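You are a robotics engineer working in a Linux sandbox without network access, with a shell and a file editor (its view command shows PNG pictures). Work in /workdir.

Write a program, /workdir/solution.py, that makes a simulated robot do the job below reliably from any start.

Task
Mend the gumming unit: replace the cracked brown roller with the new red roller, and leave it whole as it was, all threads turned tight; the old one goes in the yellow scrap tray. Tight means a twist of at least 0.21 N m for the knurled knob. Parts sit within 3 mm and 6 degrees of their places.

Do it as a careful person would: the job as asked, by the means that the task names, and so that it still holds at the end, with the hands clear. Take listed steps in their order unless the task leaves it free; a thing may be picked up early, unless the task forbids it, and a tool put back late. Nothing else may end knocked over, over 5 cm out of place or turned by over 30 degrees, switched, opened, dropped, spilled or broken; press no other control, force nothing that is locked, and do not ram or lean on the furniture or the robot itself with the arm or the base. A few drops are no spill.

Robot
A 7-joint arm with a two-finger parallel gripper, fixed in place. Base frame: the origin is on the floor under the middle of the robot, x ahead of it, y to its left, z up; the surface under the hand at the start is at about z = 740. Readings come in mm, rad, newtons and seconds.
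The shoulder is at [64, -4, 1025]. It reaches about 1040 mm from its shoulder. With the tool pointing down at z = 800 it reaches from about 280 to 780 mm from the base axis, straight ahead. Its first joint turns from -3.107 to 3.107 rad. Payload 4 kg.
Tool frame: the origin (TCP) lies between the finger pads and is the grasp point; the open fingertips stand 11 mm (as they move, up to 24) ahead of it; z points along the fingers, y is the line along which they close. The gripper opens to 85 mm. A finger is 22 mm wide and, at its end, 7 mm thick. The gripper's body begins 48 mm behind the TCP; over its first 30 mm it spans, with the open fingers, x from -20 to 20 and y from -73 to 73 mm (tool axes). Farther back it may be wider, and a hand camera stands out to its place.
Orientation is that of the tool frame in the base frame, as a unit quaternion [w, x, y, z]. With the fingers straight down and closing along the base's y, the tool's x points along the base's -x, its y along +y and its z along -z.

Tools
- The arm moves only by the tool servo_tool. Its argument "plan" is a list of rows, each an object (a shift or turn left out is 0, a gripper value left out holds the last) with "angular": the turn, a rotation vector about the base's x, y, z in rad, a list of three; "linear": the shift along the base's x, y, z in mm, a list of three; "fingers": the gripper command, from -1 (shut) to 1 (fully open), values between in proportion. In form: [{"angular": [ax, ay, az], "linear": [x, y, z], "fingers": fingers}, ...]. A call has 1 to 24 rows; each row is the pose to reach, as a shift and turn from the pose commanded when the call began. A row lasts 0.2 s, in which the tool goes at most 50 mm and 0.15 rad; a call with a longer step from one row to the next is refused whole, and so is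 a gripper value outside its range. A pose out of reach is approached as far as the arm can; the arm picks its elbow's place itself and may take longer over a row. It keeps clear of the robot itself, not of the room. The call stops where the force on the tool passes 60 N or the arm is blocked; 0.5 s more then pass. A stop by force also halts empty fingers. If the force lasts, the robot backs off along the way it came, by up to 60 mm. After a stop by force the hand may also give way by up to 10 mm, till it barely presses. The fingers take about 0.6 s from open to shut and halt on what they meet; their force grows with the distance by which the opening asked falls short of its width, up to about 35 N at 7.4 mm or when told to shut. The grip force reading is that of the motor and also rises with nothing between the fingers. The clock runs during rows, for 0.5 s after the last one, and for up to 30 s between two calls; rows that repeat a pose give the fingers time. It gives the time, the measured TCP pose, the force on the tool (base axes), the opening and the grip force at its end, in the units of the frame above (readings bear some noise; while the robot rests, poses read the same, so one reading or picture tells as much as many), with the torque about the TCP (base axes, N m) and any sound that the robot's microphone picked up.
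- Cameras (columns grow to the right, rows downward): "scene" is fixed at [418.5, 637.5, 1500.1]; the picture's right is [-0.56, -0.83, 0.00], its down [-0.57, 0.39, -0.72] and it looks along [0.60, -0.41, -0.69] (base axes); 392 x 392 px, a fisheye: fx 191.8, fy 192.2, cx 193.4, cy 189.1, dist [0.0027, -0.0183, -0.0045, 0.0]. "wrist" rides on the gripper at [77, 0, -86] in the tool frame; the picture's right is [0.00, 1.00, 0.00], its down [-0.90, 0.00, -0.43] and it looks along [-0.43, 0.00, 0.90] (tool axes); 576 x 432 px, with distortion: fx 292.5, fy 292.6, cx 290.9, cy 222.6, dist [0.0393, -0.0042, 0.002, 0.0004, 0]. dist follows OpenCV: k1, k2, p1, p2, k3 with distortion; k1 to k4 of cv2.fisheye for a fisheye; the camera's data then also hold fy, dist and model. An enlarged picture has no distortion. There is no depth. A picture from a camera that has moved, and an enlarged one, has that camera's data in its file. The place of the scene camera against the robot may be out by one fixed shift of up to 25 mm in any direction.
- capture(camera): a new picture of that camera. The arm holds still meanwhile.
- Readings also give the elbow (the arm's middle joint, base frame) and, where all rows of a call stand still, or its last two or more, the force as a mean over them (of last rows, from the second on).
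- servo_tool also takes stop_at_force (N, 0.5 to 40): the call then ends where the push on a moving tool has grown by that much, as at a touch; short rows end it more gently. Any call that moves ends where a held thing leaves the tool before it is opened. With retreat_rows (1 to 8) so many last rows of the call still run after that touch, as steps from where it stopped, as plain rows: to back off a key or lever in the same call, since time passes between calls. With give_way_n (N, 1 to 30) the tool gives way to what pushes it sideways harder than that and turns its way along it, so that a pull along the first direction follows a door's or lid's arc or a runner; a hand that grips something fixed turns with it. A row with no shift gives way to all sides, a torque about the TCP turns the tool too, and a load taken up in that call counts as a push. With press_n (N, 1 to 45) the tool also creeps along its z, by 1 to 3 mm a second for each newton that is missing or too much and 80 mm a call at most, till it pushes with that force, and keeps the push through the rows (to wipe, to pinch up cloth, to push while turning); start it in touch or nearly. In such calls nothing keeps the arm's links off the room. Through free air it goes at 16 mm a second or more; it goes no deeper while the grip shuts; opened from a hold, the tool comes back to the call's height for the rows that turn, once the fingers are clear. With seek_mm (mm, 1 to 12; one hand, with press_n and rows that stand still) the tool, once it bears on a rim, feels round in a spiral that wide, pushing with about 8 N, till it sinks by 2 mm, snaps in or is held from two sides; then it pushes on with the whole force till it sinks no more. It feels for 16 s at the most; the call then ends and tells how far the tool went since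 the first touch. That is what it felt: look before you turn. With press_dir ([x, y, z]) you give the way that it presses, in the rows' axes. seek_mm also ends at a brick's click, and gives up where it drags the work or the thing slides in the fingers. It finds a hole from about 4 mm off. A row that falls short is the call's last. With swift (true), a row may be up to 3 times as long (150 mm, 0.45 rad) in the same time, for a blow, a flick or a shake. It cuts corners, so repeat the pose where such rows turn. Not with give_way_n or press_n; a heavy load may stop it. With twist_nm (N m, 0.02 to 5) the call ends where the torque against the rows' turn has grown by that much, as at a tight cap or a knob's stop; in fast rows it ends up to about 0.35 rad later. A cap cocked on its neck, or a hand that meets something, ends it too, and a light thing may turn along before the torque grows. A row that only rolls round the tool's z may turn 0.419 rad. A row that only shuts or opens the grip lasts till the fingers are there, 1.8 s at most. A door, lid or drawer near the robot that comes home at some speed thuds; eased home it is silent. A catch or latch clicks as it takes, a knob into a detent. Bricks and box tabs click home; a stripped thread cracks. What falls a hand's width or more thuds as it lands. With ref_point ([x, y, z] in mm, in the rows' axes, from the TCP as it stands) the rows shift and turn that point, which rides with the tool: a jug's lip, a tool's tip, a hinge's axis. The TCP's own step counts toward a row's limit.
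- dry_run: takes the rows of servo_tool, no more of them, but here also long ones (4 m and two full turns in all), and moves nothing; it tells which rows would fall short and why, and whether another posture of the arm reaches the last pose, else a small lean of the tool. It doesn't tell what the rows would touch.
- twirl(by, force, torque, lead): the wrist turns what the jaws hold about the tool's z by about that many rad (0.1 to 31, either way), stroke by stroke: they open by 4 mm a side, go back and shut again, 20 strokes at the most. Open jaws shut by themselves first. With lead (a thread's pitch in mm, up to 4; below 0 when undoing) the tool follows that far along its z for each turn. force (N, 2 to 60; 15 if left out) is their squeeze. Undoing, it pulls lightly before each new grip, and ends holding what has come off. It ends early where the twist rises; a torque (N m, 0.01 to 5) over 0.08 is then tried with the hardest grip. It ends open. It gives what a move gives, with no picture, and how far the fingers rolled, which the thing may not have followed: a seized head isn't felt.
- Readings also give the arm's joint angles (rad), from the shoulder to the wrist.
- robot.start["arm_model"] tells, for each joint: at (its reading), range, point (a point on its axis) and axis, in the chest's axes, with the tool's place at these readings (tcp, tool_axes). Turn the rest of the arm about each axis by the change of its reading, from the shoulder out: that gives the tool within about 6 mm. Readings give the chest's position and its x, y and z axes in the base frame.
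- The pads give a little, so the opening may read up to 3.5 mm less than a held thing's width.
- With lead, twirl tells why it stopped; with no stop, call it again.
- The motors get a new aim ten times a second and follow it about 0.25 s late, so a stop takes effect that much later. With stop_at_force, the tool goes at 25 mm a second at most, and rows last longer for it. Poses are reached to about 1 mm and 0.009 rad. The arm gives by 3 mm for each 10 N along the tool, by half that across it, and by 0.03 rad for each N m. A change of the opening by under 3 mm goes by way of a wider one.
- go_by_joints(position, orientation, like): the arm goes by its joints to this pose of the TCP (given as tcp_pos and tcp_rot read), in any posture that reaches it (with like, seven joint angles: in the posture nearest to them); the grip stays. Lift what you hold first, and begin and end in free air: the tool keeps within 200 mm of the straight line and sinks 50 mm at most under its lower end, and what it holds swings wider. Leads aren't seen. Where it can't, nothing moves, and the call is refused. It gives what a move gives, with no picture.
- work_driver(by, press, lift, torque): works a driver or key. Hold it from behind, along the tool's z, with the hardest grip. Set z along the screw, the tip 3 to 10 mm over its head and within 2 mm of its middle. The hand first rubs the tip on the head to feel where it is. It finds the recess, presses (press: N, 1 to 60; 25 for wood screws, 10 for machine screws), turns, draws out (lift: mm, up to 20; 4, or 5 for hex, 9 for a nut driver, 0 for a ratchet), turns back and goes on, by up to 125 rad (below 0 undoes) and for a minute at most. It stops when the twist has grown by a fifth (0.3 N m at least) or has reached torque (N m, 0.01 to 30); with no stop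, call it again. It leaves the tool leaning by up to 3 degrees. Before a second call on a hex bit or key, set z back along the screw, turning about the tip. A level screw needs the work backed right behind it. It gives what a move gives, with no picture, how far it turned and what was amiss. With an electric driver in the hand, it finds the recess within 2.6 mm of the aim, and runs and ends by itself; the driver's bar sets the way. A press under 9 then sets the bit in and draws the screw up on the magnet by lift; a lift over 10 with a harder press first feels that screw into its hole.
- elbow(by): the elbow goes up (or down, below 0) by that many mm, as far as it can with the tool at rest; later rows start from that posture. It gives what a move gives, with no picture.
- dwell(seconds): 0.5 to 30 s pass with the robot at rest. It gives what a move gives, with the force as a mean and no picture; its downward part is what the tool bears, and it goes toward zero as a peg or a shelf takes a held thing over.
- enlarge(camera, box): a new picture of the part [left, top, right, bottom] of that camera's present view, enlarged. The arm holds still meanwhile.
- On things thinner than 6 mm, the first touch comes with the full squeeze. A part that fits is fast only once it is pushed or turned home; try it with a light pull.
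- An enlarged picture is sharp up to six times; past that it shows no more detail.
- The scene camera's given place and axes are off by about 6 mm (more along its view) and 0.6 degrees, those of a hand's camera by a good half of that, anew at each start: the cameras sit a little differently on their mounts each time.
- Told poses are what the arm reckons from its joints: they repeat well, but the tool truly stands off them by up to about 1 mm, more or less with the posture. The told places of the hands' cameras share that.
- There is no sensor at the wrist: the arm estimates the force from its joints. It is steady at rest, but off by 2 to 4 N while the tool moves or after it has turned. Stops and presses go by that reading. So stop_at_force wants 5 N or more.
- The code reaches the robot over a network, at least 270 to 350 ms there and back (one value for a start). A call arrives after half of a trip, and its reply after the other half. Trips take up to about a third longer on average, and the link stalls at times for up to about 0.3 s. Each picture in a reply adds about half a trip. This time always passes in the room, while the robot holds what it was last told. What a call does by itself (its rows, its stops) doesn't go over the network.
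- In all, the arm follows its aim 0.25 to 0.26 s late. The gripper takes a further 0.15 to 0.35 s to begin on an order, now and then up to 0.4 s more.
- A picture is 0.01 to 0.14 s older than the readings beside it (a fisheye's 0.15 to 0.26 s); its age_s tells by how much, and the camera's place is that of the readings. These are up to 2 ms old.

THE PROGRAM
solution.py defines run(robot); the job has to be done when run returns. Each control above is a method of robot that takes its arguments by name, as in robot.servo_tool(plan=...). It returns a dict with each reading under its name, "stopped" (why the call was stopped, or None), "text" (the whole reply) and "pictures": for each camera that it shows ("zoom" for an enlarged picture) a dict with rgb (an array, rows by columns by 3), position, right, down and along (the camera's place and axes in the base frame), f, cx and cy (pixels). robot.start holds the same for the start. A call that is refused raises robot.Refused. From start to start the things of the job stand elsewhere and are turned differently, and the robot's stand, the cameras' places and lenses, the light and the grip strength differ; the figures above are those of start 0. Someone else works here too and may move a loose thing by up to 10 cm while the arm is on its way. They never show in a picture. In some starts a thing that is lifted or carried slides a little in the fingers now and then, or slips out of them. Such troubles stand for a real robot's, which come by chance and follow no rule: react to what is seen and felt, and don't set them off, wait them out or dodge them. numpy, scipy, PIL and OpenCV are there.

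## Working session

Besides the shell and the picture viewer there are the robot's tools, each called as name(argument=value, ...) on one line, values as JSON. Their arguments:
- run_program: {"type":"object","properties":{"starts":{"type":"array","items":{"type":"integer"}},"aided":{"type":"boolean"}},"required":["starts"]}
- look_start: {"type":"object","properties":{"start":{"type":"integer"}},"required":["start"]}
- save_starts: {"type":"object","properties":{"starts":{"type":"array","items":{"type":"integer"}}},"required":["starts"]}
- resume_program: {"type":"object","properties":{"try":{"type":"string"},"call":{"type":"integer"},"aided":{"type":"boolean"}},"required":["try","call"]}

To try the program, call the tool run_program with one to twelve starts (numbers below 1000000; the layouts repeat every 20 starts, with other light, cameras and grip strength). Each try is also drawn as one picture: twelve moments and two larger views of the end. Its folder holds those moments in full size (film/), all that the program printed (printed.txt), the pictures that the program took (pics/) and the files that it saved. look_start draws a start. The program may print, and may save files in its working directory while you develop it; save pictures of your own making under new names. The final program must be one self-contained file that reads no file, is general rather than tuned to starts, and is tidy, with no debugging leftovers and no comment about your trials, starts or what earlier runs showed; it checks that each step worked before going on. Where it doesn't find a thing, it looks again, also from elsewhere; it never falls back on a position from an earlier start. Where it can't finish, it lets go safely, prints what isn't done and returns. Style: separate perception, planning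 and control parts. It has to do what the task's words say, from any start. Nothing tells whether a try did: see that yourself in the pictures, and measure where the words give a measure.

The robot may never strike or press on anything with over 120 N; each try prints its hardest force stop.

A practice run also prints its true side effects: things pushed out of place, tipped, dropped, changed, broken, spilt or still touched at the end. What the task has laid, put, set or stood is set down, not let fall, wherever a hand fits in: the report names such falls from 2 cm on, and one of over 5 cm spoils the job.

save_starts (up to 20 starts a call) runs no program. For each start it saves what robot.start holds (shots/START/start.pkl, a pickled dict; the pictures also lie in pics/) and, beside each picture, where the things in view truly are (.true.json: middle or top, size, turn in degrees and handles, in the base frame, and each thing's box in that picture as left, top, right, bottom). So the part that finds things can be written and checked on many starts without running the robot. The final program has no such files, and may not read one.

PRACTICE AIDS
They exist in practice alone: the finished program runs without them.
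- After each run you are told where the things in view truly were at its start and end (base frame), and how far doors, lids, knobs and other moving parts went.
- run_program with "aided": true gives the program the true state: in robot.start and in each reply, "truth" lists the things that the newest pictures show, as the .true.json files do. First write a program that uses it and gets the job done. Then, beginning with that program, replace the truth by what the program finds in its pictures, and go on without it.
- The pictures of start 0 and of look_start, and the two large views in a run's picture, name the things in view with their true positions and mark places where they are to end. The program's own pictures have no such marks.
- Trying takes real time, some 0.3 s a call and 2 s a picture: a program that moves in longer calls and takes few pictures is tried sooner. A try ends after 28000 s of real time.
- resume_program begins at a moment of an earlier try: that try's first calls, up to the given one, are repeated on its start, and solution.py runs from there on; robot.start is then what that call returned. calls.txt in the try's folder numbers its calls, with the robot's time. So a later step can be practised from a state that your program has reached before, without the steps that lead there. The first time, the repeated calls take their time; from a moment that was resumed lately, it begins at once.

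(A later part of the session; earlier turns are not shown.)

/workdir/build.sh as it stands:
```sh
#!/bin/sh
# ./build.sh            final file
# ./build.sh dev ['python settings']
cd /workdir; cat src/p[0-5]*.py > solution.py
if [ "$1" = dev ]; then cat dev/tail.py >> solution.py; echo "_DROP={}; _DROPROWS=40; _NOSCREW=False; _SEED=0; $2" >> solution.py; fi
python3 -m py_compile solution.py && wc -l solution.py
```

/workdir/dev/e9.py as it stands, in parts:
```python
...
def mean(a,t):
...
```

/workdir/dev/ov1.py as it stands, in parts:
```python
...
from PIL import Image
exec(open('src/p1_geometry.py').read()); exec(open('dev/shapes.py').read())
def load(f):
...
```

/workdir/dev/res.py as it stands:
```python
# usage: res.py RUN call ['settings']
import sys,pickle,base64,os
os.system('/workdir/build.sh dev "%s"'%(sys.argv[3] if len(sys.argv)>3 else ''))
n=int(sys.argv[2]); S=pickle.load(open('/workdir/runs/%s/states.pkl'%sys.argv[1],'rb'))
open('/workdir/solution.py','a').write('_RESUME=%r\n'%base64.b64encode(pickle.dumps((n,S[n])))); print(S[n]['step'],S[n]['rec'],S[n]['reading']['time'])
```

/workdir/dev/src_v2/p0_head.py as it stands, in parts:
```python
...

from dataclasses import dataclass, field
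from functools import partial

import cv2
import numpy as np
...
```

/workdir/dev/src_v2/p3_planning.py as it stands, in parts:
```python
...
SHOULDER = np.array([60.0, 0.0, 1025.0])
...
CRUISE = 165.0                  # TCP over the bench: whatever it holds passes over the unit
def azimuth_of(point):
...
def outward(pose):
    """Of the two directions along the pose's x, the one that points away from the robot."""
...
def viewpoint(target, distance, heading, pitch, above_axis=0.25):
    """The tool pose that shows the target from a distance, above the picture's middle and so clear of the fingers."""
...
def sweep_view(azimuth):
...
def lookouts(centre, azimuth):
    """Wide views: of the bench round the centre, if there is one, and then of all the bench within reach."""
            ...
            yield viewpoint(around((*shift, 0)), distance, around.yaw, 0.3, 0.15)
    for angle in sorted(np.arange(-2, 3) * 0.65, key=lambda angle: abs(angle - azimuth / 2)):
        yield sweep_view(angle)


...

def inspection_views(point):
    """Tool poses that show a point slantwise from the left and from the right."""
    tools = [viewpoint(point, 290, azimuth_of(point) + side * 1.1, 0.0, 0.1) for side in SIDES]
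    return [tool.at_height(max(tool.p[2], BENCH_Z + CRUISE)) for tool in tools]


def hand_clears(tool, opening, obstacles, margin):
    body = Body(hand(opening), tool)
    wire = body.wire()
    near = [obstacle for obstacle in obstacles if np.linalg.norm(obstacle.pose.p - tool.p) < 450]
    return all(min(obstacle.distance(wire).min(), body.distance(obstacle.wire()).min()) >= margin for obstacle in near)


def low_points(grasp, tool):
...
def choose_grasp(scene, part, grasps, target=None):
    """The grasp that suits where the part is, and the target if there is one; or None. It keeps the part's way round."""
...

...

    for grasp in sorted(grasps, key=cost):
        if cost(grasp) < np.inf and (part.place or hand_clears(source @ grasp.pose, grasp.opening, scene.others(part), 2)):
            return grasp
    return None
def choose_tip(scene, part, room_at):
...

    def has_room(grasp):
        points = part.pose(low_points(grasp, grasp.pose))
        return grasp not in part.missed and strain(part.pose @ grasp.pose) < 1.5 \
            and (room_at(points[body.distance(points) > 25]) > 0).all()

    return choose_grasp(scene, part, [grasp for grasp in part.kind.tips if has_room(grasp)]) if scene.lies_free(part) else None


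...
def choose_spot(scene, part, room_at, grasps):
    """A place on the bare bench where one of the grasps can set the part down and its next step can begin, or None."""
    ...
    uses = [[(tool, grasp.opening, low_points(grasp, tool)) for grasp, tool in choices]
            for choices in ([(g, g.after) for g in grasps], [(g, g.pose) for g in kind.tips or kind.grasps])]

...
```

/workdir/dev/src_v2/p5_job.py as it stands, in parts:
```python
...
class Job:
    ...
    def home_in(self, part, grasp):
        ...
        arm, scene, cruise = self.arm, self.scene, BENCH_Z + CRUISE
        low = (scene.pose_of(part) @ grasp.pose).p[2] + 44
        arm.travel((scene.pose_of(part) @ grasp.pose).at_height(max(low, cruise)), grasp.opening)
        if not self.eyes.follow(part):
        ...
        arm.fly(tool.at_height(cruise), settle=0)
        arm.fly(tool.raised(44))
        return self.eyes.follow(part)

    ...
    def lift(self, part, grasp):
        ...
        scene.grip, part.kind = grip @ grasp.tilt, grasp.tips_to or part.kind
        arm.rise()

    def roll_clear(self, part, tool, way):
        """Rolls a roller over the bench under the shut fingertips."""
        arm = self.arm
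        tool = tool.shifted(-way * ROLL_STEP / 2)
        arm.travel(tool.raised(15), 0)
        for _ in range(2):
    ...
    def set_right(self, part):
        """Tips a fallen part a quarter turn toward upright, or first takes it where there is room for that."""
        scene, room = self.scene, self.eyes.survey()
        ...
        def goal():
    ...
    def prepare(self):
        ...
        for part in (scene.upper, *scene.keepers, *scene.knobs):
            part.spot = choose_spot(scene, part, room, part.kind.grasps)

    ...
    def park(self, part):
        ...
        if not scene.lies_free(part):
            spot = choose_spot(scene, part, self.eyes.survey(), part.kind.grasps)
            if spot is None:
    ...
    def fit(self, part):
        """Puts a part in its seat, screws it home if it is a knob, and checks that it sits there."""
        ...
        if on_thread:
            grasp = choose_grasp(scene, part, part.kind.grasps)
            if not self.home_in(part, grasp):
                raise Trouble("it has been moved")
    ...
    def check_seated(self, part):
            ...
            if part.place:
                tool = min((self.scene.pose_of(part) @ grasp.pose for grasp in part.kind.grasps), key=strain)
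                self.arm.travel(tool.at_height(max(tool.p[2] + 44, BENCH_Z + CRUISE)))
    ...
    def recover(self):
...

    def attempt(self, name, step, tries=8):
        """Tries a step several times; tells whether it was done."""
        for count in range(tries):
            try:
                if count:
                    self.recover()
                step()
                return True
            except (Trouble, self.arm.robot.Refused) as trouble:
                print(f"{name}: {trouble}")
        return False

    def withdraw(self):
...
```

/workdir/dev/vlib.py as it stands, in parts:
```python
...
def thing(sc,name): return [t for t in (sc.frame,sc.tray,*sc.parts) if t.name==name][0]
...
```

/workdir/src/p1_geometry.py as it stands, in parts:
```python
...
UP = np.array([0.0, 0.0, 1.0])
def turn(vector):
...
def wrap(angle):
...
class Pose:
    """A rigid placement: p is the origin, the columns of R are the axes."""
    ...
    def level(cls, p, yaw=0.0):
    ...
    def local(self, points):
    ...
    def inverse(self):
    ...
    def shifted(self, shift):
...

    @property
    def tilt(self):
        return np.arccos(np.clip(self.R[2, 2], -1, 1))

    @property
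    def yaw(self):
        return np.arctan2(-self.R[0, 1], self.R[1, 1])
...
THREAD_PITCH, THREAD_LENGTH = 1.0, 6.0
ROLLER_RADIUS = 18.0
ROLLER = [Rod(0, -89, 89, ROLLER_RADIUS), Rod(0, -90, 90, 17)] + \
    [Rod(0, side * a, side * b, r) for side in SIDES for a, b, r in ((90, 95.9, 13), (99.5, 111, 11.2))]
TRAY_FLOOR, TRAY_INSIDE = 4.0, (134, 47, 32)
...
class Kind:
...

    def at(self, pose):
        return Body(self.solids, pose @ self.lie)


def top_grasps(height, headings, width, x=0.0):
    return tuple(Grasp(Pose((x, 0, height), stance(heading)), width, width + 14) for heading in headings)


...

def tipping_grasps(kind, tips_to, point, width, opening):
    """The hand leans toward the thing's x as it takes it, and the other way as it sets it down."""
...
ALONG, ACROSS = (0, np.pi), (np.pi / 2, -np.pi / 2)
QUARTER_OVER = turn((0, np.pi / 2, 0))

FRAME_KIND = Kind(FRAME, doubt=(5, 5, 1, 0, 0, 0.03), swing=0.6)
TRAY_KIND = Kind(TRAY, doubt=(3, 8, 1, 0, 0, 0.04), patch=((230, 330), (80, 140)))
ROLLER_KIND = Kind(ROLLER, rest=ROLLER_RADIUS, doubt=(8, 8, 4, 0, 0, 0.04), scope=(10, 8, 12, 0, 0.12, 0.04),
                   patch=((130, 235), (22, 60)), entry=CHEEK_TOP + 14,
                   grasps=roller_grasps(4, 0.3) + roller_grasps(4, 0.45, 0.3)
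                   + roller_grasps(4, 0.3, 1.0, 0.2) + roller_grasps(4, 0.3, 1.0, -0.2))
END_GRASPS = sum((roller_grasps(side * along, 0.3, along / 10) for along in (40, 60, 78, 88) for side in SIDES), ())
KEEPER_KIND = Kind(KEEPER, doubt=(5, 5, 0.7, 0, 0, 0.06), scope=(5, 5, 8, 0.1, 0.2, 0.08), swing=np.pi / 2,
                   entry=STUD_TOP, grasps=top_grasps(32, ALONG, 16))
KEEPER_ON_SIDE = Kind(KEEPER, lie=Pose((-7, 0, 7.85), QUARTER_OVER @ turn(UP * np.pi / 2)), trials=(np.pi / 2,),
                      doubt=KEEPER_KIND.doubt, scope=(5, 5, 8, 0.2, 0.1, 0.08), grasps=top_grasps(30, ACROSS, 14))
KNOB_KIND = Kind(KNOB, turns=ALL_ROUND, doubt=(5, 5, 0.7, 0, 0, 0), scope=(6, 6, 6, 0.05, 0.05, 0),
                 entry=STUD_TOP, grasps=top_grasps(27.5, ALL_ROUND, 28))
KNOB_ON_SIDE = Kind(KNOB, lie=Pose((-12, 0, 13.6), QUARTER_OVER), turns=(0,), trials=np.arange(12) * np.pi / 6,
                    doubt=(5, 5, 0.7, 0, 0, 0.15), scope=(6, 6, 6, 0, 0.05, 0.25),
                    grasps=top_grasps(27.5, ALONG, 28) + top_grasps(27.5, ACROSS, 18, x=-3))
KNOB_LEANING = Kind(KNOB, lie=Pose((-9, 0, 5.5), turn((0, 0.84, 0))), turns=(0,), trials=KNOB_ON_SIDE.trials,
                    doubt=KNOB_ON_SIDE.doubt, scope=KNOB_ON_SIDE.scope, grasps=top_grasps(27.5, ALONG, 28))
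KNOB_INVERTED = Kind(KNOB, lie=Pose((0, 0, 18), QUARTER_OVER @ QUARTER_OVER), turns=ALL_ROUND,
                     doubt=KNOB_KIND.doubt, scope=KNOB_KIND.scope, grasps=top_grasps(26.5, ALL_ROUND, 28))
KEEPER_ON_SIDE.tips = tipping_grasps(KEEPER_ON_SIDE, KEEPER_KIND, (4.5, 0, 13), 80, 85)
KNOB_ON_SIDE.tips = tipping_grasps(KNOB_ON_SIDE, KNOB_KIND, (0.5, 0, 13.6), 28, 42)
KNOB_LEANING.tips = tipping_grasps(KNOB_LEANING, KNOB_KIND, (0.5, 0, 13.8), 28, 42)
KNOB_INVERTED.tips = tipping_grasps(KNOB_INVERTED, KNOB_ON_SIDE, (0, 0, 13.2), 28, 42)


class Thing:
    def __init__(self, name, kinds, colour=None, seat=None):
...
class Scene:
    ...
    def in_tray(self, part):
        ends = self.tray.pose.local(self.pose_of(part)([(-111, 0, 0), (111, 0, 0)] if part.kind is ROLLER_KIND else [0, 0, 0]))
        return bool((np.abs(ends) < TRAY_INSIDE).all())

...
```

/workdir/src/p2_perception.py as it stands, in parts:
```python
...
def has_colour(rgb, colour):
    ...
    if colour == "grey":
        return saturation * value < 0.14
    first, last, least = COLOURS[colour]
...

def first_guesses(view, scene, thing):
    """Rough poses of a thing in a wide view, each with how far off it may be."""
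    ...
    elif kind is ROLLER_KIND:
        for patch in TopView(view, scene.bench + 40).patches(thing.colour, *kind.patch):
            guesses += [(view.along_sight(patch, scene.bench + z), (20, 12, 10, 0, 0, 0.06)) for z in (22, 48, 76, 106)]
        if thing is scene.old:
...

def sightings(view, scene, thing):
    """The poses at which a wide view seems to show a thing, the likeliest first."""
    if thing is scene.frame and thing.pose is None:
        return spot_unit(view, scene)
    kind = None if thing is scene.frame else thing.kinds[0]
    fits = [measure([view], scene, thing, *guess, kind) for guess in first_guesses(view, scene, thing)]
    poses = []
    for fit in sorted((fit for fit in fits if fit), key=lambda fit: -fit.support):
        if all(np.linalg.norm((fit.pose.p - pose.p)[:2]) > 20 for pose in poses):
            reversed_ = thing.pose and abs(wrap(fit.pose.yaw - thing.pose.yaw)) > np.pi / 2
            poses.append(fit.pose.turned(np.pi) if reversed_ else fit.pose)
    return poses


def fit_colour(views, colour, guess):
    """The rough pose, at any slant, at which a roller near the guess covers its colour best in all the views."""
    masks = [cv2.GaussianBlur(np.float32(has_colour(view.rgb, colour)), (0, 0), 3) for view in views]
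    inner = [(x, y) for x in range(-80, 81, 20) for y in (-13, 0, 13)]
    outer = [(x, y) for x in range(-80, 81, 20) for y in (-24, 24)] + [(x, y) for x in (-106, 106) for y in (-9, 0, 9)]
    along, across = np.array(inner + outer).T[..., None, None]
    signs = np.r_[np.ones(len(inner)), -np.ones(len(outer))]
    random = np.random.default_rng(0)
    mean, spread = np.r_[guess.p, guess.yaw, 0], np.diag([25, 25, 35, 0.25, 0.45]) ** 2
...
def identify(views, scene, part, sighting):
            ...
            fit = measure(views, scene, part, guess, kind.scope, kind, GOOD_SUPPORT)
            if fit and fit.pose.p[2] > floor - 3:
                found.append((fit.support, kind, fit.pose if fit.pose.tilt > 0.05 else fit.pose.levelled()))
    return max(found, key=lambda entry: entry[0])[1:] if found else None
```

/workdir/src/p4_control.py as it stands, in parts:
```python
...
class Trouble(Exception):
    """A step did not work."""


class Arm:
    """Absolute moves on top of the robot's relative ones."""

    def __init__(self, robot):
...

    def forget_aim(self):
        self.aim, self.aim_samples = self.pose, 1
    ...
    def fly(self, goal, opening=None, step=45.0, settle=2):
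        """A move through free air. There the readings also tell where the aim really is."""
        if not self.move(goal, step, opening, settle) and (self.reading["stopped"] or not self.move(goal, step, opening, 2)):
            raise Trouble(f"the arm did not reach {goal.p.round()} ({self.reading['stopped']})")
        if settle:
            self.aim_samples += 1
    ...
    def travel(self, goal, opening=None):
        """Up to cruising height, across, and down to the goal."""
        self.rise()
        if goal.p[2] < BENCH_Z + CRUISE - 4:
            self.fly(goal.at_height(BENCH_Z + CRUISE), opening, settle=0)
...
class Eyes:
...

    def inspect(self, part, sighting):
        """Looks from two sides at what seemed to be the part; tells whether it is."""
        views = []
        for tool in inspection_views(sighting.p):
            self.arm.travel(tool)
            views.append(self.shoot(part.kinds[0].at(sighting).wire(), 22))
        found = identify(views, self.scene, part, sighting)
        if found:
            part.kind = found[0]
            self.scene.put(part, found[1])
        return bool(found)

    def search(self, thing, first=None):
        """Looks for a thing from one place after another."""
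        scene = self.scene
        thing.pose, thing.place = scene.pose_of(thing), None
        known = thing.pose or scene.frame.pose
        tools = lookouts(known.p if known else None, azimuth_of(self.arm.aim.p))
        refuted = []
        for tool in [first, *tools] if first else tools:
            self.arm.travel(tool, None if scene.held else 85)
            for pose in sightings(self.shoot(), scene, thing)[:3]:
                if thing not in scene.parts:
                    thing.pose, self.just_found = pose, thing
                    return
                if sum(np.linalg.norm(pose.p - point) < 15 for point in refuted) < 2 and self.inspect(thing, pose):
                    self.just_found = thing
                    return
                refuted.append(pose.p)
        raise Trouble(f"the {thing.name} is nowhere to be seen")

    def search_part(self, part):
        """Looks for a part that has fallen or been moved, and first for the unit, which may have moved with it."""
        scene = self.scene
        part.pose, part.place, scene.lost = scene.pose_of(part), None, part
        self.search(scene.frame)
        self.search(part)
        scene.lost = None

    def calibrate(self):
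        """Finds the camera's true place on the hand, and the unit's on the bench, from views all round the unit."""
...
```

View /workdir/dev/o.png

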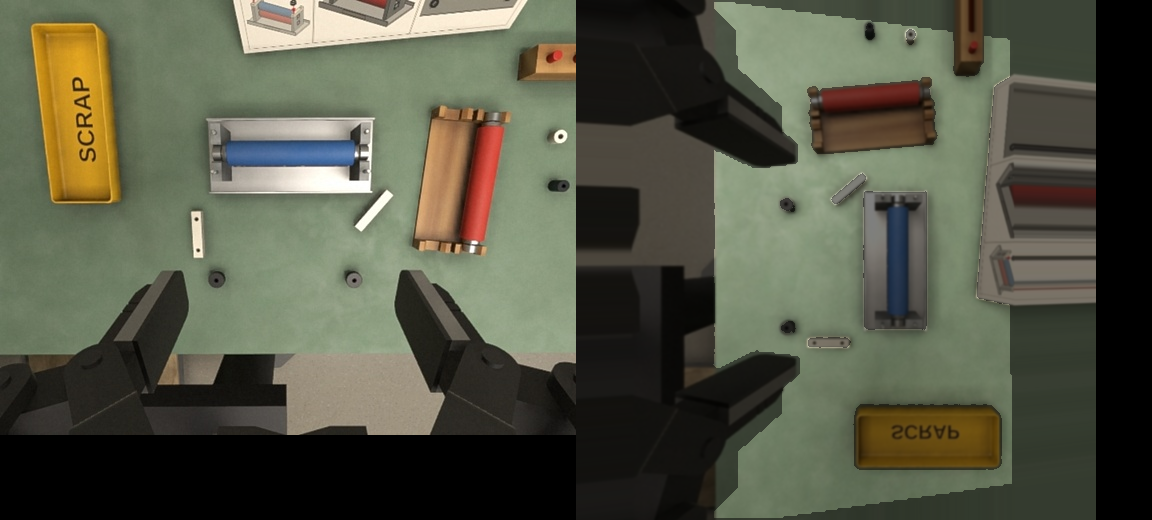

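```bash
cd /workdir; python3 - <<'E'
p='src/p1_geometry.py'; s=open(p).read()
old=s[s.index('def top_grasps'):s.index('def tipping_grasps')]
new='''def grasps_at(point, headings, width, low, shifts=(0,), pitches=(0,), rolls=(0,), spare=14):
    """Grasps at a point, or shifted toward the heading, with the fingertips' lowest corner at the height low.

    The first shift, pitch and roll are the best. A hand that is rolled turns the thing along as it shuts.
    """
    grasps = []
    for heading, shift, pitch, roll in product(headings, shifts, pitches, rolls):
        pivot = Pose.level(point, heading).nudged((shift, 0, 0, 0, 0, 0))
        tilt = pivot.nudged((0, 0, 0, roll, 0, 0)) @ pivot.inverse()
        pose = tilt @ Pose(pivot.p, stance(heading, pitch))
        dip = max(np.abs(pose.R[2]) @ (11, gap / 2 + 7.5, fingertip(gap)) for gap in (width, width + spare))
        pose = pose.nudged((0, 0, (low + dip - pose.p[2]) / pose.R[2, 2], 0, 0, 0))
        cost = abs(shift - shifts[0]) / 15 + 20 * (pitch - pitches[0]) ** 2 + 6 * abs(roll)
        grasps.append(Grasp(pose, width, width + spare, cost, tilt))
    return tuple(grasps)


'''
s=s.replace(old,new)
old=s[s.index('ROLLER_KIND = Kind('):s.index('KEEPER_ON_SIDE.tips =')]
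new='''ROLLER_KIND = Kind(ROLLER, rest=ROLLER_RADIUS, doubt=(8, 8, 4, 0, 0, 0.04), scope=(12, 8, 12, 0, 0.12, 0.04),
                   patch=((110, 240), (22, 64)), entry=CHEEK_TOP + 14,
                   grasps=grasps_at((0, 0, 0), ALONG, 36, -14.4, (4, 39, -31), (0.3, 0.43, 0.0),
                                    (0, 0.2, -0.2, 0.33, -0.33), spare=18))
END_GRASPS = grasps_at((0, 0, 0), ALONG, 36, -14.4, (40, -40, 60, -60, 78, -78, 88, -88), (0.3,), spare=18)
KEEPER_KIND = Kind(KEEPER, doubt=(5, 5, 0.7, 0, 0, 0.06), scope=(5, 5, 8, 0.1, 0.2, 0.08), swing=np.pi / 2,
                   entry=STUD_TOP, grasps=grasps_at((0, 0, 7), ALONG, 16, 7.5) + bar_grasps(ALONG, 16))
KEEPER_ON_SIDE = Kind(KEEPER, lie=Pose((-7, 0, 7.85), QUARTER_OVER @ turn(UP * np.pi / 2)), trials=(np.pi / 2,),
                      doubt=KEEPER_KIND.doubt, scope=(5, 5, 8, 0.2, 0.1, 0.08),
                      grasps=grasps_at((0, 0, 7), ACROSS, 14, 5.5) + bar_grasps(ACROSS, 14))
KNOB_KIND = Kind(KNOB, turns=ALL_ROUND, doubt=(5, 5, 0.7, 0, 0, 0), scope=(6, 6, 6, 0.05, 0.05, 0),
                 entry=STUD_TOP, grasps=grasps_at((0, 0, 12), ALL_ROUND, 28, 3.6, pitches=LEANS))
KNOB_ON_SIDE = Kind(KNOB, lie=Pose((-12, 0, 13.6), QUARTER_OVER), turns=(0,), trials=np.arange(12) * np.pi / 6,
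                    doubt=(5, 5, 0.7, 0, 0, 0.15), scope=(6, 6, 6, 0, 0.05, 0.25),
                    grasps=grasps_at((0, 0, 13.6), ALONG, 28, 3.6, pitches=LEANS)
                    + grasps_at((-3, 0, 13.6), ACROSS, 18, 3.1, pitches=LEANS))
KNOB_LEANING = Kind(KNOB, lie=Pose((-9, 0, 5.5), turn((0, 0.84, 0))), turns=(0,), trials=KNOB_ON_SIDE.trials,
                    doubt=KNOB_ON_SIDE.doubt, scope=KNOB_ON_SIDE.scope,
                    grasps=grasps_at((0, 0, 13.5), ALONG, 28, 3.6, pitches=LEANS, rolls=(0, 0.25, -0.25)))
KNOB_INVERTED = Kind(KNOB, lie=Pose((0, 0, 18), QUARTER_OVER @ QUARTER_OVER), turns=ALL_ROUND, doubt=KNOB_KIND.doubt,
                     scope=KNOB_KIND.scope, grasps=grasps_at((0, 0, 7), ALL_ROUND, 28, 2.6, pitches=LEANS))
'''
s=s.replace(old,new)
s=s.replace('''def tipping_grasps''','''def bar_grasps(headings, width):
    """For a keeper that lies close to something."""
    grasps = grasps_at((0, 0, 7), headings, width, 3, (0, 25, -25), LEANS, (0, 0.3, -0.3))
    return tuple(grasp for grasp in grasps if grasp.cost)


def tipping_grasps''')
s=s.replace('''QUARTER_OVER = turn''','''LEANS = (0, 0.35, -0.35)
QUARTER_OVER = turn''')
open(p,'w').write(s)
p='src/p0_head.py'; s=open(p).read()
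s=s.replace("from functools import partial\n","from functools import partial\nfrom itertools import product\n")
open(p,'w').write(s)
E
cd dev; cat > t18.py <<'E'
from lib import *
new={k:v for k,v in globals().items() if isinstance(v,Kind)}
g={}
for f in sorted(glob.glob('/workdir/dev/src_v2/p[0-1]*.py')): exec(open(f).read(),g)
for n,k in new.items():
    if k.grasps:
        print(n,len(k.grasps),'new',k.grasps[0].pose.p,k.grasps[0].opening,'old',g[n].grasps[0].pose.p if n in g else '')
for x in ROLLER_KIND.grasps[:15]+KEEPER_KIND.grasps[2:11]: print(x.pose.p,'after',x.after.p,'cost %.2f'%x.cost,'past %.1f'%(fingertip(x.width)-x.pose.local([x.pose.p[0]*0+ (4 if x.width==36 else 0),0,0 if x.width==36 else 7])[2]))
E
python3 t18.py; python3 t17.py
```

```text
ROLLER_KIND 90 new [ 0.62  0.   10.94] 54 old [ 0.6   0.   10.99]
KEEPER_KIND 54 new [ 0.    0.   31.95] 30 old [ 0.  0. 32.]
KEEPER_ON_SIDE 54 new [-0.    0.   29.98] 28 old [ 0.  0. 30.]
KNOB_KIND 24 new [ 0.    0.   27.47] 42 old [ 0.   0.  27.5]
KNOB_ON_SIDE 12 new [ 0.    0.   27.47] 42 old [ 0.   0.  27.5]
KNOB_LEANING 18 new [ 0.    0.   27.47] 42 old 
KNOB_INVERTED 24 new [ 0.    0.   26.47] 42 old [ 0.   0.  26.5]
[ 0.62  0.   10.94] after [ 0.62  0.   10.94] cost 0.00 past 11.7
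[-0.89 -3.14 15.5 ] after [-0.89  0.   15.82] cost 1.20 past 6.6
[-0.89  3.14 15.5 ] after [-0.89  0.   15.82] cost 1.20 past 6.6
[-1.96 -6.24 18.23] after [-1.96  0.   19.27] cost 1.98 past 3.0
[-1.96  6.24 18.23] after [-1.96  0.   19.27] cost 1.98 past 3.0
[-1.14  0.   11.21] after [-1.14  0.   11.21] cost 0.34 past 10.8
[-3.38 -3.19 15.76] after [-3.38  0.   16.08] cost 1.54 past 5.4
[-3.38  3.19 15.76] after [-3.38  0.   16.08] cost 1.54 past 5.4
[-5.02 -6.37 18.6 ] after [-5.02  0.   19.66] cost 2.32 past 1.5
[-5.02  6.37 18.6 ] after [-5.02  0.   19.66] cost 2.32 past 1.5
[4.   0.   8.72] after [4.   0.   8.72] cost 1.80 past 14.4
[ 4.   -2.7  13.33] after [ 4.   0.  13.6] cost 3.00 past 9.5
[ 4.    2.7  13.33] after [ 4.   0.  13.6] cost 3.00 past 9.5
[ 4.   -5.48 16.01] after [ 4.    0.   16.92] cost 3.78 past 6.2
[ 4.    5.48 16.01] after [ 4.    0.   16.92] cost 3.78 past 6.2
[ 0.   -7.83 32.3 ] after [ 0.    0.   33.48] cost 1.80 past -2.0
[ 0.    7.83 32.3 ] after [ 0.    0.   33.48] cost 1.80 past -2.0
[-8.3   0.   29.74] after [-8.3   0.   29.74] cost 2.45 past 0.2
[-10.52  -8.52  34.53] after [-10.52   0.    35.82] cost 4.25 past -6.2
[-10.52   8.52  34.53] after [-10.52   0.    35.82] cost 4.25 past -6.2
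[ 8.3   0.   29.74] after [ 8.3   0.   29.74] cost 2.45 past 0.2
[10.52 -8.52 34.53] after [10.52  0.   35.82] cost 4.25 past -6.2
[10.52  8.52 34.53] after [10.52  0.   35.82] cost 4.25 past -6.2
[25.    0.   27.45] after [25.    0.   27.45] cost 1.67 past 4.0
1 [ 538.59 -280.43  740.75] 0.8744035963148074 False [('brown roller', None), ('red roller', None), ('blue roller', array([ 479.54, -140.25,  758.05])), ('left keeper', None), ('right keeper', array([ 489.39, -300.26,  740.05])), ('left knob', None), ('right knob', None)]
grasp inf [False, False, False]
grasp 0.0069194251052436245 [False, False, False]
grasp inf [False, False, False]
grasp inf [True, True, True]
grasp inf [False, False, False]
grasp inf [False, False, False]
grasp inf [True, True, True]
grasp inf [True, True, True]
grasp inf [True, True, True]
grasp inf [True, True, True]
grasp inf [True, True, True]
grasp inf [True, True, True]
grasp inf [True, True, True]
grasp inf [False, False, False]
grasp inf [False, False, False]
grasp inf [True, True, True]
grasp inf [True, True, True]
grasp inf [True, True, True]
grasp inf [True, True, True]
grasp inf [False, False, False]
grasp inf [False, False, False]
grasp inf [True, True, False]
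grasp inf [False, False, False]
grasp inf [False, False, False]
grasp inf [True, True, True]
grasp inf [False, False, False]
grasp inf [False, False, False]
grasp inf [True, True, True]
grasp 4.557283892697136e-05 [True, True, True]
grasp 0.028238392771677376 [False, False, False]
grasp 0.010944319435878503 [True, True, True]
grasp 0.002579851076352609 [True, True, True]
grasp 0.02263387268591365 [True, True, True]
grasp 1.070242050971844 [False, False, False]
grasp 0.7095106225621739 [True, True, True]
grasp 1.9909386821834727 [False, False, False]
grasp 0.0063377883716882145 [False, False, False]
grasp 4.1676983949254734e-05 [True, True, False]
grasp 0.025987846471746064 [False, False, False]
grasp 0.00981134353982364 [False, False, False]
grasp 0.002596251352673726 [True, True, True]
grasp 0.0197002163553152 [False, False, False]
grasp inf [False, False, False]
grasp 1.9267915847095884 [True, True, True]
grasp inf [False, False, False]
grasp 0.00758437207195863 [True, True, True]
grasp 5.004159759834936e-05 [True, True, True]
grasp 0.030785705883263847 [True, True, False]
grasp 0.012283096714755049 [True, True, True]
grasp 0.0025614904021384576 [True, True, True]
grasp 0.026105240495426982 [True, True, True]
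grasp 0.005136075133159154 [False, False, False]
grasp 0.0031034129715393774 [True, True, True]
grasp 0.8224524484973075 [False, False, False]
<vlib.Pose object at 0x7fd1e03e7fb0>
```

```bash
cd /workdir; python3 - <<'E'
p='src/p1_geometry.py'; s=open(p).read()
old=s[s.index('def grasps_at'):s.index('def tipping_grasps')]
new='''def grasps_at(point, headings, width, low, leans=((0, 0),), shifts=(0,), spare=14, cost=0.0):
    """Grasps at a point, or shifted toward the heading, with the fingertips' lowest corner at the height low.

    A lean is a pitch and a roll; a rolled hand turns the thing along as it shuts. The first lean and shift are best.
    """
    grasps = []
    for heading, (pitch, roll), shift in product(headings, leans, shifts):
        pivot = Pose.level(point, heading).nudged((shift, 0, 0, 0, 0, 0))
        tilt = pivot.nudged((0, 0, 0, roll, 0, 0)) @ pivot.inverse()
        pose = tilt @ Pose(pivot.p, stance(heading, pitch))
        dip = max(np.abs(pose.R[2]) @ (11, gap / 2 + 7.5, fingertip(gap)) for gap in (width, width + spare))
        pose = pose.nudged((0, 0, (low + dip - pose.p[2]) / pose.R[2, 2], 0, 0, 0))
        extra = abs(shift - shifts[0]) / 15 + 20 * (pitch - leans[0][0]) ** 2 + 6 * abs(roll)
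        grasps.append(Grasp(pose, width, width + spare, cost + extra, tilt))
    return tuple(grasps)


'''
s=s.replace(old,new)
old=s[s.index('LEANS = '):s.index('KEEPER_ON_SIDE.tips =')]
new='''QUARTER_OVER = turn((0, np.pi / 2, 0))
PITCHES = ((0, 0), (0.35, 0), (-0.35, 0))
LEANS = PITCHES + ((0, 0.3), (0, -0.3))
ROLLER_LEANS = ((0.3, 0), (0.43, 0), (0, 0), (0.3, 0.2), (0.3, -0.2), (0.15, 0.35), (0.15, -0.35))

FRAME_KIND = Kind(FRAME, doubt=(5, 5, 1, 0, 0, 0.03), swing=0.6)
TRAY_KIND = Kind(TRAY, doubt=(3, 8, 1, 0, 0, 0.04), patch=((230, 330), (80, 140)))
ROLLER_KIND = Kind(ROLLER, rest=ROLLER_RADIUS, doubt=(8, 8, 4, 0, 0, 0.04), scope=(12, 8, 12, 0, 0.12, 0.04),
                   patch=((110, 240), (22, 64)), entry=CHEEK_TOP + 14,
                   grasps=grasps_at((0, 0, 0), ALONG, 36, -14.4, ROLLER_LEANS, (4, 39, -31), spare=18))
END_GRASPS = grasps_at((0, 0, 0), ALONG, 36, -14.4, ROLLER_LEANS[:1], (40, -40, 60, -60, 78, -78, 88, -88), spare=18)
KEEPER_KIND = Kind(KEEPER, doubt=(5, 5, 0.7, 0, 0, 0.06), scope=(5, 5, 8, 0.1, 0.2, 0.08), swing=np.pi / 2,
                   entry=STUD_TOP, grasps=grasps_at((0, 0, 7), ALONG, 16, 7.5)
                   + grasps_at((0, 0, 7), ALONG, 16, 3, LEANS, (0, 25, -25), cost=1))
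KEEPER_ON_SIDE = Kind(KEEPER, lie=Pose((-7, 0, 7.85), QUARTER_OVER @ turn(UP * np.pi / 2)), trials=(np.pi / 2,),
                      doubt=KEEPER_KIND.doubt, scope=(5, 5, 8, 0.2, 0.1, 0.08),
                      grasps=grasps_at((0, 0, 7), ACROSS, 14, 3.5, LEANS, (0, 25, -25)))
KNOB_KIND = Kind(KNOB, turns=ALL_ROUND, doubt=(5, 5, 0.7, 0, 0, 0), scope=(6, 6, 6, 0.05, 0.05, 0),
                 entry=STUD_TOP, grasps=grasps_at((0, 0, 12), ALL_ROUND, 28, 3.6, PITCHES))
KNOB_ON_SIDE = Kind(KNOB, lie=Pose((-12, 0, 13.6), QUARTER_OVER), turns=(0,), trials=np.arange(12) * np.pi / 6,
                    doubt=(5, 5, 0.7, 0, 0, 0.15), scope=(6, 6, 6, 0, 0.05, 0.25),
                    grasps=grasps_at((0, 0, 13.6), ALONG, 28, 3.6, LEANS)
                    + grasps_at((-3, 0, 13.6), ACROSS, 18, 3.1, PITCHES))
KNOB_LEANING = Kind(KNOB, lie=Pose((-9, 0, 5.5), turn((0, 0.84, 0))), turns=(0,), trials=KNOB_ON_SIDE.trials,
                    doubt=KNOB_ON_SIDE.doubt, scope=KNOB_ON_SIDE.scope,
                    grasps=grasps_at((0, 0, 13.5), ALONG, 28, 3.6, LEANS))
KNOB_INVERTED = Kind(KNOB, lie=Pose((0, 0, 18), QUARTER_OVER @ QUARTER_OVER), turns=ALL_ROUND, doubt=KNOB_KIND.doubt,
                     scope=KNOB_KIND.scope, grasps=grasps_at((0, 0, 7), ALL_ROUND, 28, 2.6, PITCHES))
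'''
s=s.replace(old,new)
s=s.replace('''    def at(self, pose):
        return Body(self.solids, pose @ self.lie)
''','''    def at(self, pose):
        return Body(self.solids, pose @ self.lie)

    @property
    def plain_grasps(self):
        return [grasp for grasp in self.grasps if grasp.cost < 0.5]
''')
open(p,'w').write(s)

p='src/p2_perception.py'; s=open(p).read()
s=s.replace("return saturation * value < 0.14","return saturation * value < 0.23")
old=s[s.index('def sightings'):s.index('def fit_colour')]
new='''def sightings(view, scene, thing):
    """The poses at which a wide view seems to show a thing, the likeliest first."""
    if thing is scene.frame:
        unmoved = thing.pose and measure([view], scene, thing, thing.pose, thing.kind.doubt, least=0.72)
        if unmoved or not thing.pose:
            return [unmoved.pose] if unmoved else spot_unit(view, scene)
    kind, screens = thing.kinds[0], scene.screens(thing, view)
    guesses = [(pose, spread) for pose, spread in first_guesses(view, scene, thing)
               if view.shows(kind.at(pose).wire(), screens).mean() > 0.5]
    fits = [measure([view], scene, thing, *guess, None if thing is scene.frame else kind) for guess in guesses]
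    likely = [fit.pose for fit in sorted((fit for fit in fits if fit), key=lambda fit: -fit.support)]
    if kind is ROLLER_KIND:
        likely += roller_patches(view, scene, thing)
    poses = []
    for pose in likely:
        if all(np.linalg.norm((pose.p - other.p)[:2]) > (45 if kind is ROLLER_KIND else 20) for other in poses):
            reversed_ = thing.pose and abs(wrap(pose.yaw - thing.pose.yaw)) > np.pi / 2
            poses.append(pose.turned(np.pi) if reversed_ else pose)
    return poses


'''
s=s.replace(old,new)
s=s.replace('''def first_guesses''','''def roller_patches(view, scene, roller):
    return TopView(view, scene.bench + 40).patches(roller.colour, *ROLLER_KIND.patch)


def first_guesses''')
s=s.replace("        for patch in TopView(view, scene.bench + 40).patches(thing.colour, *kind.patch):\n","        for patch in roller_patches(view, scene, thing):\n")
s=s.replace('''            if fit and fit.pose.p[2] > floor - 3:
                found.append((fit.support, kind, fit.pose if fit.pose.tilt > 0.05 else fit.pose.levelled()))''','''            if fit and fit.pose.p[2] > floor - 4.5:
                pose = fit.pose if fit.pose.tilt > 0.05 else fit.pose.levelled()
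                found.append((fit.support, kind, pose if pose.p[2] > floor + 3 else pose.at_height(floor)))''')
open(p,'w').write(s)

p='src/p3_planning.py'; s=open(p).read()
old=s[s.index('def inspection_views'):s.index('def hand_clears')]
new='''def inspection_views(point):
    """Tool poses that show a point slantwise from the left and from the right."""
    return [viewpoint(point, 400 - 0.6 * (point[2] - BENCH_Z), azimuth_of(point) + side * 1.1, 0.0, 0.05) for side in SIDES]


def in_work_area(frame, point):
    """Whether a point is on the unit's side of the robot, and not far behind the unit or out of reach."""
    ahead = Pose.level(frame.p, outward(frame))
    depth = ahead.local(point)[0]
    return ahead.local(SHOULDER)[0] + 180 < depth < 190 and np.linalg.norm((point - SHOULDER)[:2]) < 850


'''
s=s.replace(old,new)
s=s.replace('''        if cost(grasp) < np.inf and (part.place or hand_clears(source @ grasp.pose, grasp.opening, scene.others(part), 2)):
            return grasp''','''        sure = part.place and grasp in part.kind.plain_grasps
        if cost(grasp) < np.inf and (sure or hand_clears(source @ grasp.pose, grasp.opening, scene.others(part), 2)):
            return grasp''')
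s=s.replace("for g in kind.tips or kind.grasps])]","for g in kind.tips or kind.plain_grasps])]")
s=s.replace('''    for angle in sorted(np.arange(-2, 3) * 0.65, key=lambda angle: abs(angle - azimuth / 2)):
''','''    for angle in np.array([0, 0.65, 1.3, -0.65, -1.3]) * (1 if azimuth > 0 else -1):
''')
open(p,'w').write(s)

p='src/p4_control.py'; s=open(p).read()
s=s.replace('''    """A step did not work."""
''','''    """A step did not work."""


class OutOfReach(Trouble):
    """The arm met nothing, but could not get to a pose."""
''')
s=s.replace('''        if not self.move(goal, step, opening, settle) and (self.reading["stopped"] or not self.move(goal, step, opening, 2)):
            raise Trouble(f"the arm did not reach {goal.p.round()} ({self.reading['stopped']})")
''','''        for rest in (settle, 2):
            if self.move(goal, step, opening, rest):
                break
            if self.reading["stopped"]:
                raise Trouble(f"the arm was stopped: {self.reading['stopped']}")
        else:
            raise OutOfReach(f"the arm does not reach {goal.p.round()}")
''')
s=s.replace('''        """Up to cruising height, across, and down to the goal."""
        self.rise()
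''','''        """Up to cruising height, across or round the robot's body, and down to the goal."""
        self.rise()
        swing = azimuth_of(goal.p) - azimuth_of(self.aim.p)
        if abs(swing) > 1.3:
            self.fly(Pose.level(SHOULDER, swing / 2) @ self.aim.shifted(-SHOULDER), opening, settle=0)
''')
old=s[s.index('    def inspect(self'):s.index('    def search_part')]
new='''    def inspect(self, part, sighting):
        """Looks from two sides at what seemed to be the part; tells whether it is."""
        views = []
        for tool in inspection_views(sighting.p):
            self.arm.travel(tool)
            views.append(self.shoot(part.kinds[0].at(sighting).wire(), 70 if part.kind is ROLLER_KIND else 22))
        found = identify(views, self.scene, part, sighting)
        if found:
            part.kind = found[0]
            self.scene.put(part, found[1])
        return bool(found)

    def look_out(self, thing, tool, refuted):
        """Looks for a thing from one place; tells whether it was found. Sightings refuted twice are passed over."""
        scene = self.scene
        self.arm.travel(tool, None if scene.held else 85)
        poses = sightings(self.shoot(), scene, thing)
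        if poses and thing not in scene.parts:
            thing.pose = poses[0]
            return True
        poses = [pose for pose in poses if in_work_area(scene.frame.pose, pose.p)
                 and sum(np.linalg.norm(pose.p - point) < 15 for point in refuted) < 2]
        for pose in poses[:3]:
            refuted.append(pose.p)
            if self.inspect(thing, pose):
                return True
        return False

    def search(self, thing, first=None):
        """Looks for a thing from one place after another."""
        arm, scene = self.arm, self.scene
        thing.pose, thing.place = scene.pose_of(thing), None
        known = thing.pose or scene.frame.pose
        tools = lookouts(known.p if known else None, azimuth_of(arm.aim.p))
        if arm.is_wound_up and not scene.held:
            arm.travel(sweep_view(azimuth_of(arm.aim.p)))
            arm.unwind(arm.aim)
        refuted = []
        for tool in [first, *tools] if first else tools:
            with suppress(OutOfReach):
                if self.look_out(thing, tool, refuted):
                    self.just_found = thing
                    return
        raise Trouble(f"the {thing.name} is nowhere to be seen")

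'''
s=s.replace(old,new)
s=s.replace('''    def forget_aim(self):''','''    @property
    def is_wound_up(self):
        """Whether the upper arm has turned so far about itself that the first joint may come to its end."""
        return abs(self.reading["joint angles"][2]) > 1.7

    def forget_aim(self):''')
open(p,'w').write(s)
p='src/p0_head.py'; s=open(p).read()
s=s.replace("from dataclasses","from contextlib import suppress\nfrom dataclasses")
open(p,'w').write(s)

p='src/p5_job.py'; s=open(p).read()
s=s.replace('''        low = (scene.pose_of(part) @ grasp.pose).p[2] + 44
''','''        low = max((scene.pose_of(part) @ grasp.pose).p[2] + 44, self.eyes.outline(part)[:, 2].max() + 32)
''')
s=s.replace('''        arm.fly(tool.raised(44))
''','''        arm.fly(tool.at_height(low))
''')
s=s.replace('''        arm.rise()

    def roll_clear''','''        arm.rise()
        if source.tilt > 0.1:
            high = BENCH_Z + CRUISE + ROLLER_HALF * np.sin(source.tilt)
            arm.fly(arm.aim.at_height(high), step=30, settle=0)
            arm.fly((source.levelled() @ grip.inverse()).at_height(high), settle=0)

    def roll_clear''')
s=s.replace("part.spot = choose_spot(scene, part, room, part.kind.grasps)","part.spot = choose_spot(scene, part, room, part.kind.plain_grasps)")
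s=s.replace("spot = choose_spot(scene, part, self.eyes.survey(), part.kind.grasps)","spot = choose_spot(scene, part, self.eyes.survey(), part.kind.plain_grasps)")
s=s.replace("grasp = choose_grasp(scene, part, part.kind.grasps)\n            if not self.home_in","grasp = choose_grasp(scene, part, part.kind.plain_grasps)\n            if not self.home_in")
s=s.replace("for grasp in part.kind.grasps), key=strain)","for grasp in part.kind.plain_grasps), key=strain)")
s=s.replace("Tips a fallen part a quarter turn toward upright","Tips a fallen part toward upright")
open(p,'w').write(s)
p='src/p1_geometry.py'; s=open(p).read()
s=s.replace("ROLLER_RADIUS = 18.0\n","ROLLER_RADIUS, ROLLER_HALF = 18.0, 111.0\n").replace("(99.5, 111, 11.2)","(99.5, ROLLER_HALF, 11.2)")
s=s.replace('''        ends = self.tray.pose.local(self.pose_of(part)([(-111, 0, 0), (111, 0, 0)] if part.kind is ROLLER_KIND else [0, 0, 0]))
''','''        half = ROLLER_HALF if part.kind is ROLLER_KIND else 0
        ends = self.tray.pose.local(self.pose_of(part)([(-half, 0, 0), (half, 0, 0)]))
''')
open(p,'w').write(s)
E
grep -n "grasps" src/p5_job.py src/p3_planning.py | cut -c1-170; ./build.sh
```

```text
src/p5_job.py:57:            grasp = KNOB_KIND.grasps[0]
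src/p5_job.py:110:        grasp = choose_tip(scene, part, room) or choose_grasp(scene, part, part.kind.grasps)
src/p5_job.py:121:            grasp = part.upright and choose_grasp(self.scene, part, part.kind.grasps, target)
src/p5_job.py:215:        arm, grasp = self.arm, KNOB_KIND.grasps[0]
src/p5_job.py:240:        arm, grasp = self.arm, KNOB_KIND.grasps[0]
src/p5_job.py:268:        if not choose_grasp(scene, scene.new, ROLLER_KIND.grasps):
src/p5_job.py:272:            part.spot = choose_spot(scene, part, room, part.kind.plain_grasps)
src/p5_job.py:290:            spot = choose_spot(scene, part, self.eyes.survey(), part.kind.plain_grasps)
src/p5_job.py:318:            grasp = choose_grasp(scene, part, part.kind.plain_grasps)
src/p5_job.py:339:                tool = min((self.scene.pose_of(part) @ grasp.pose for grasp in part.kind.plain_grasps), key=strain)
src/p3_planning.py:4:# Planning: reach, viewpoints, grasps and free places on the bench
src/p3_planning.py:98:def choose_grasp(scene, part, grasps, target=None):
src/p3_planning.py:106:    for grasp in sorted(grasps, key=cost):
src/p3_planning.py:107:        sure = part.place and grasp in part.kind.plain_grasps
src/p3_planning.py:161:def choose_spot(scene, part, room_at, grasps):
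src/p3_planning.py:162:    """A place on the bare bench where one of the grasps can set the part down and its next step can begin, or None."""
src/p3_planning.py:163:    kind = grasps[0].tips_to or part.kind
src/p3_planning.py:169:            for choices in ([(g, g.after) for g in grasps], [(g, g.pose) for g in kind.tips or kind.plain_grasps])]
1716 solution.py
```

```bash
cd /workdir; python3 - <<'E'
p='src/p3_planning.py'; s=open(p).read()
s=s.replace('''    for grasp in sorted(grasps, key=cost):
        sure = part.place and grasp in part.kind.plain_grasps
        if cost(grasp) < np.inf and (sure or hand_clears(source @ grasp.pose, grasp.opening, scene.others(part), 2)):
            return grasp
    return None
''','''    def has_room(grasp):
        if part.place:
            return grasp in part.kind.plain_grasps
        return hand_clears(source @ grasp.pose, grasp.opening, scene.others(part), 2)

    return next((grasp for grasp in sorted(grasps, key=cost) if cost(grasp) < np.inf and has_room(grasp)), None)
''')
open(p,'w').write(s)
p='src/p4_control.py'; s=open(p).read()
s=s.replace('''    """The arm met nothing, but could not get to a pose."""
''','''    """The arm met nothing, but could not get to a pose."""


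class NotFound(Trouble):
    """A search of the whole bench has come to nothing."""
''')
s=s.replace('raise Trouble(f"the {thing.name} is nowhere','raise NotFound(f"the {thing.name} is nowhere')
open(p,'w').write(s)
p='src/p5_job.py'; s=open(p).read()
s=s.replace('''        for count in range(tries):
            try:
                if count:
                    self.recover()
                step()
                return True
            except (Trouble, self.arm.robot.Refused) as trouble:
                print(f"{name}: {trouble}")
        return False
''','''        spent = 0
        while spent < tries:
            try:
                if spent:
                    self.recover()
                step()
                return True
            except (Trouble, self.arm.robot.Refused) as trouble:
                print(f"{name}: {trouble}")
                spent += 4 if isinstance(trouble, NotFound) else 1
        return False
''').replace("def attempt(self, name, step, tries=8)","def attempt(self, name, step, tries=10)")
s=s.replace("grasp = choose_grasp(scene, part, part.kind.plain_grasps)\n            if not self.home_in","grasp = choose_grasp(scene, part, part.kind.grasps)\n            if not self.home_in")
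open(p,'w').write(s)
E
for s in 9 12 11 15 14; do echo == $s; grep -n "STATE\|INJECT" runs/023_start$s/log.txt | head -12 | cut -c1-80 | tr '\n' ';'; echo; done; head -5 runs/023_start9/calls.txt; grep -n "^ *1[45][0-9]" runs/023_start9/calls.txt | head -22| cut -c1-100
```

```text
== 9
2:   0.0 STATE 0;35:  57.0 STATE 24;88: 212.2 STATE 66;125: 345.1 INJECT drop of right knob row 12 of 22;129: 350.9 STATE 98;180: 386.6 STATE 106;210: 428.3 STATE 126;240: 466.9 STATE 146;259: 492.4 INJECT drop of blue roller row 4 of 14;263: 497.1 STATE 160;327: 597.8 STATE 196;392: 698.4 STATE 233;
== 12
2:   0.0 STATE 0;35:  55.1 STATE 24;88: 201.1 STATE 66;140: 348.6 STATE 107;170: 382.7 STATE 127;200: 416.9 STATE 147;216: 436.0 INJECT drop of blue roller row 0 of 9;221: 439.4 STATE 159;309: 574.5 STATE 208;397: 687.2 STATE 253;410: 693.7 STATE 258;423: 700.4 STATE 263;
== 11
2:   0.0 STATE 0;35:  53.7 STATE 24;88: 205.1 STATE 66;138: 345.1 STATE 105;243: 467.6 STATE 147;258: 486.4 INJECT drop of right keeper row 1 of 6;262: 489.9 STATE 158;350: 579.3 STATE 186;358: 583.0 STATE 189;366: 586.6 STATE 192;374: 590.4 STATE 195;382: 594.0 STATE 198;
== 15
2:   0.0 STATE 0;35:  55.0 STATE 24;69: 180.7 INJECT drop of left knob row 2 of 5;74: 184.3 STATE 54;159: 275.1 STATE 87;194: 395.9 INJECT drop of right knob row 11 of 21;198: 401.3 STATE 117;629: 671.7 STATE 199;1109: 965.9 STATE 293;1573:1267.0 STATE 384;1969:1517.0 STATE 462;2471:1818.2 STATE 561;
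== 14
2:   0.0 STATE 0;35:  57.6 STATE 24;72: 186.8 INJECT drop of left knob row 2 of 20;76: 190.7 STATE 56;442: 416.6 STATE 127;495: 573.0 STATE 169;507: 586.8 INJECT drop of left keeper row 5 of 8;512: 591.1 STATE 178;582: 662.6 STATE 207;597: 680.2 INJECT drop of right keeper row 2 of 6;601: 684.1 STATE 218;642: 721.4 STATE 226;
1 1.5 s servo_tool
2 9.7 s go_by_joints
3 11.2 s servo_tool
4 11.7 s enlarge
5 16.5 s servo_tool
140:140 457.4 s servo_tool
141:141 460.5 s servo_tool
142:142 462.1 s servo_tool
143:143 463.5 s servo_tool
144:144 465.3 s servo_tool
145:145 466.9 s servo_tool
146:146 467.3 s enlarge
147:147 471.8 s servo_tool
148:148 472.1 s enlarge
149:149 476.8 s servo_tool
150:150 477.2 s enlarge
151:151 479.4 s servo_tool
152:152 481.0 s servo_tool
153:153 481.4 s enlarge
154:154 483.6 s servo_tool
155:155 486.3 s servo_tool
156:156 488.2 s servo_tool
157:157 491.0 s servo_tool
158:158 492.4 s servo_tool
159:159 494.9 s servo_tool
```

```bash
cd /workdir; sed -i 's/    if d\[.rec.\]: _step\[0\]=d\[.step.\]; j.attempt(d\[.step.\],j.recover)/    if d["rec"]: _step[0]=d["step"]; j.attempt(d["step"],j.recover)/' dev/tail.py; python3 dev/res.py 023_start9 160 "_STEPS=1"
```

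```text
1818 solution.py
take off the blue roller True 497.1
```

resume_program(try="023_start9", call=160, aided=true)

```text
start 9: the program ran to its end; ended at 566 s after 33 calls; force stops 0; side effects: none; picture: runs/024_start9/film.png
truly, at the start (base frame, mm): red roller middle [609.0, -268.0, 764.0], turned 78.0 degrees; blue roller middle [630.0, 10.0, 814.0], turned -90.0 degrees; bearing keeper middle [630.0, 115.0, 833.0], turned -90.0 degrees; bearing keeper middle [630.0, -95.0, 833.0], turned -90.0 degrees; knurled knob middle [603.0, 115.0, 849.0], turned -90.0 degrees; knurled knob middle [603.0, -95.0, 849.0], turned -90.0 degrees; cracked brown roller middle [630.0, 10.0, 778.0], turned -90.0 degrees; scrap top [690.0, 350.0, 744.0], turned -90.0 degrees
truly, at the end (base frame, mm): red roller middle [609.0, -268.0, 764.0], turned 78.0 degrees; blue roller middle [471.0, -352.0, 758.0], turned -90.0 degrees; bearing keeper middle [479.0, 170.0, 747.0], turned -90.0 degrees; bearing keeper middle [510.0, -171.0, 747.0], turned 0.0 degrees; knurled knob middle [419.0, 120.0, 749.0], turned -94.0 degrees; knurled knob middle [482.0, -49.0, 749.0], turned 19.0 degrees; cracked brown roller middle [630.0, 10.0, 778.0], turned -90.0 degrees; scrap top [690.0, 350.0, 744.0], turned -90.0 degrees; punch die middle [580.0, -440.0, 750.0], turned 90.0 degrees; punch die middle [580.0, -500.0, 750.0], turned 90.0 degrees; roller cradle middle [680.0, -260.0, 755.0], turned 0.0 degrees; spacer middle [660.0, -430.0, 747.0], turned 90.0 degrees; spacer middle [660.0, -490.0, 747.0], turned 90.0 degrees; back stop middle [770.0, -380.0, 780.0], turned 90.0 degrees; back stop middle [770.0, -420.0, 780.0], turned 90.0 degrees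; punch pin middle [770.0, -460.0, 773.0], turned 90.0 degrees
left: []
```

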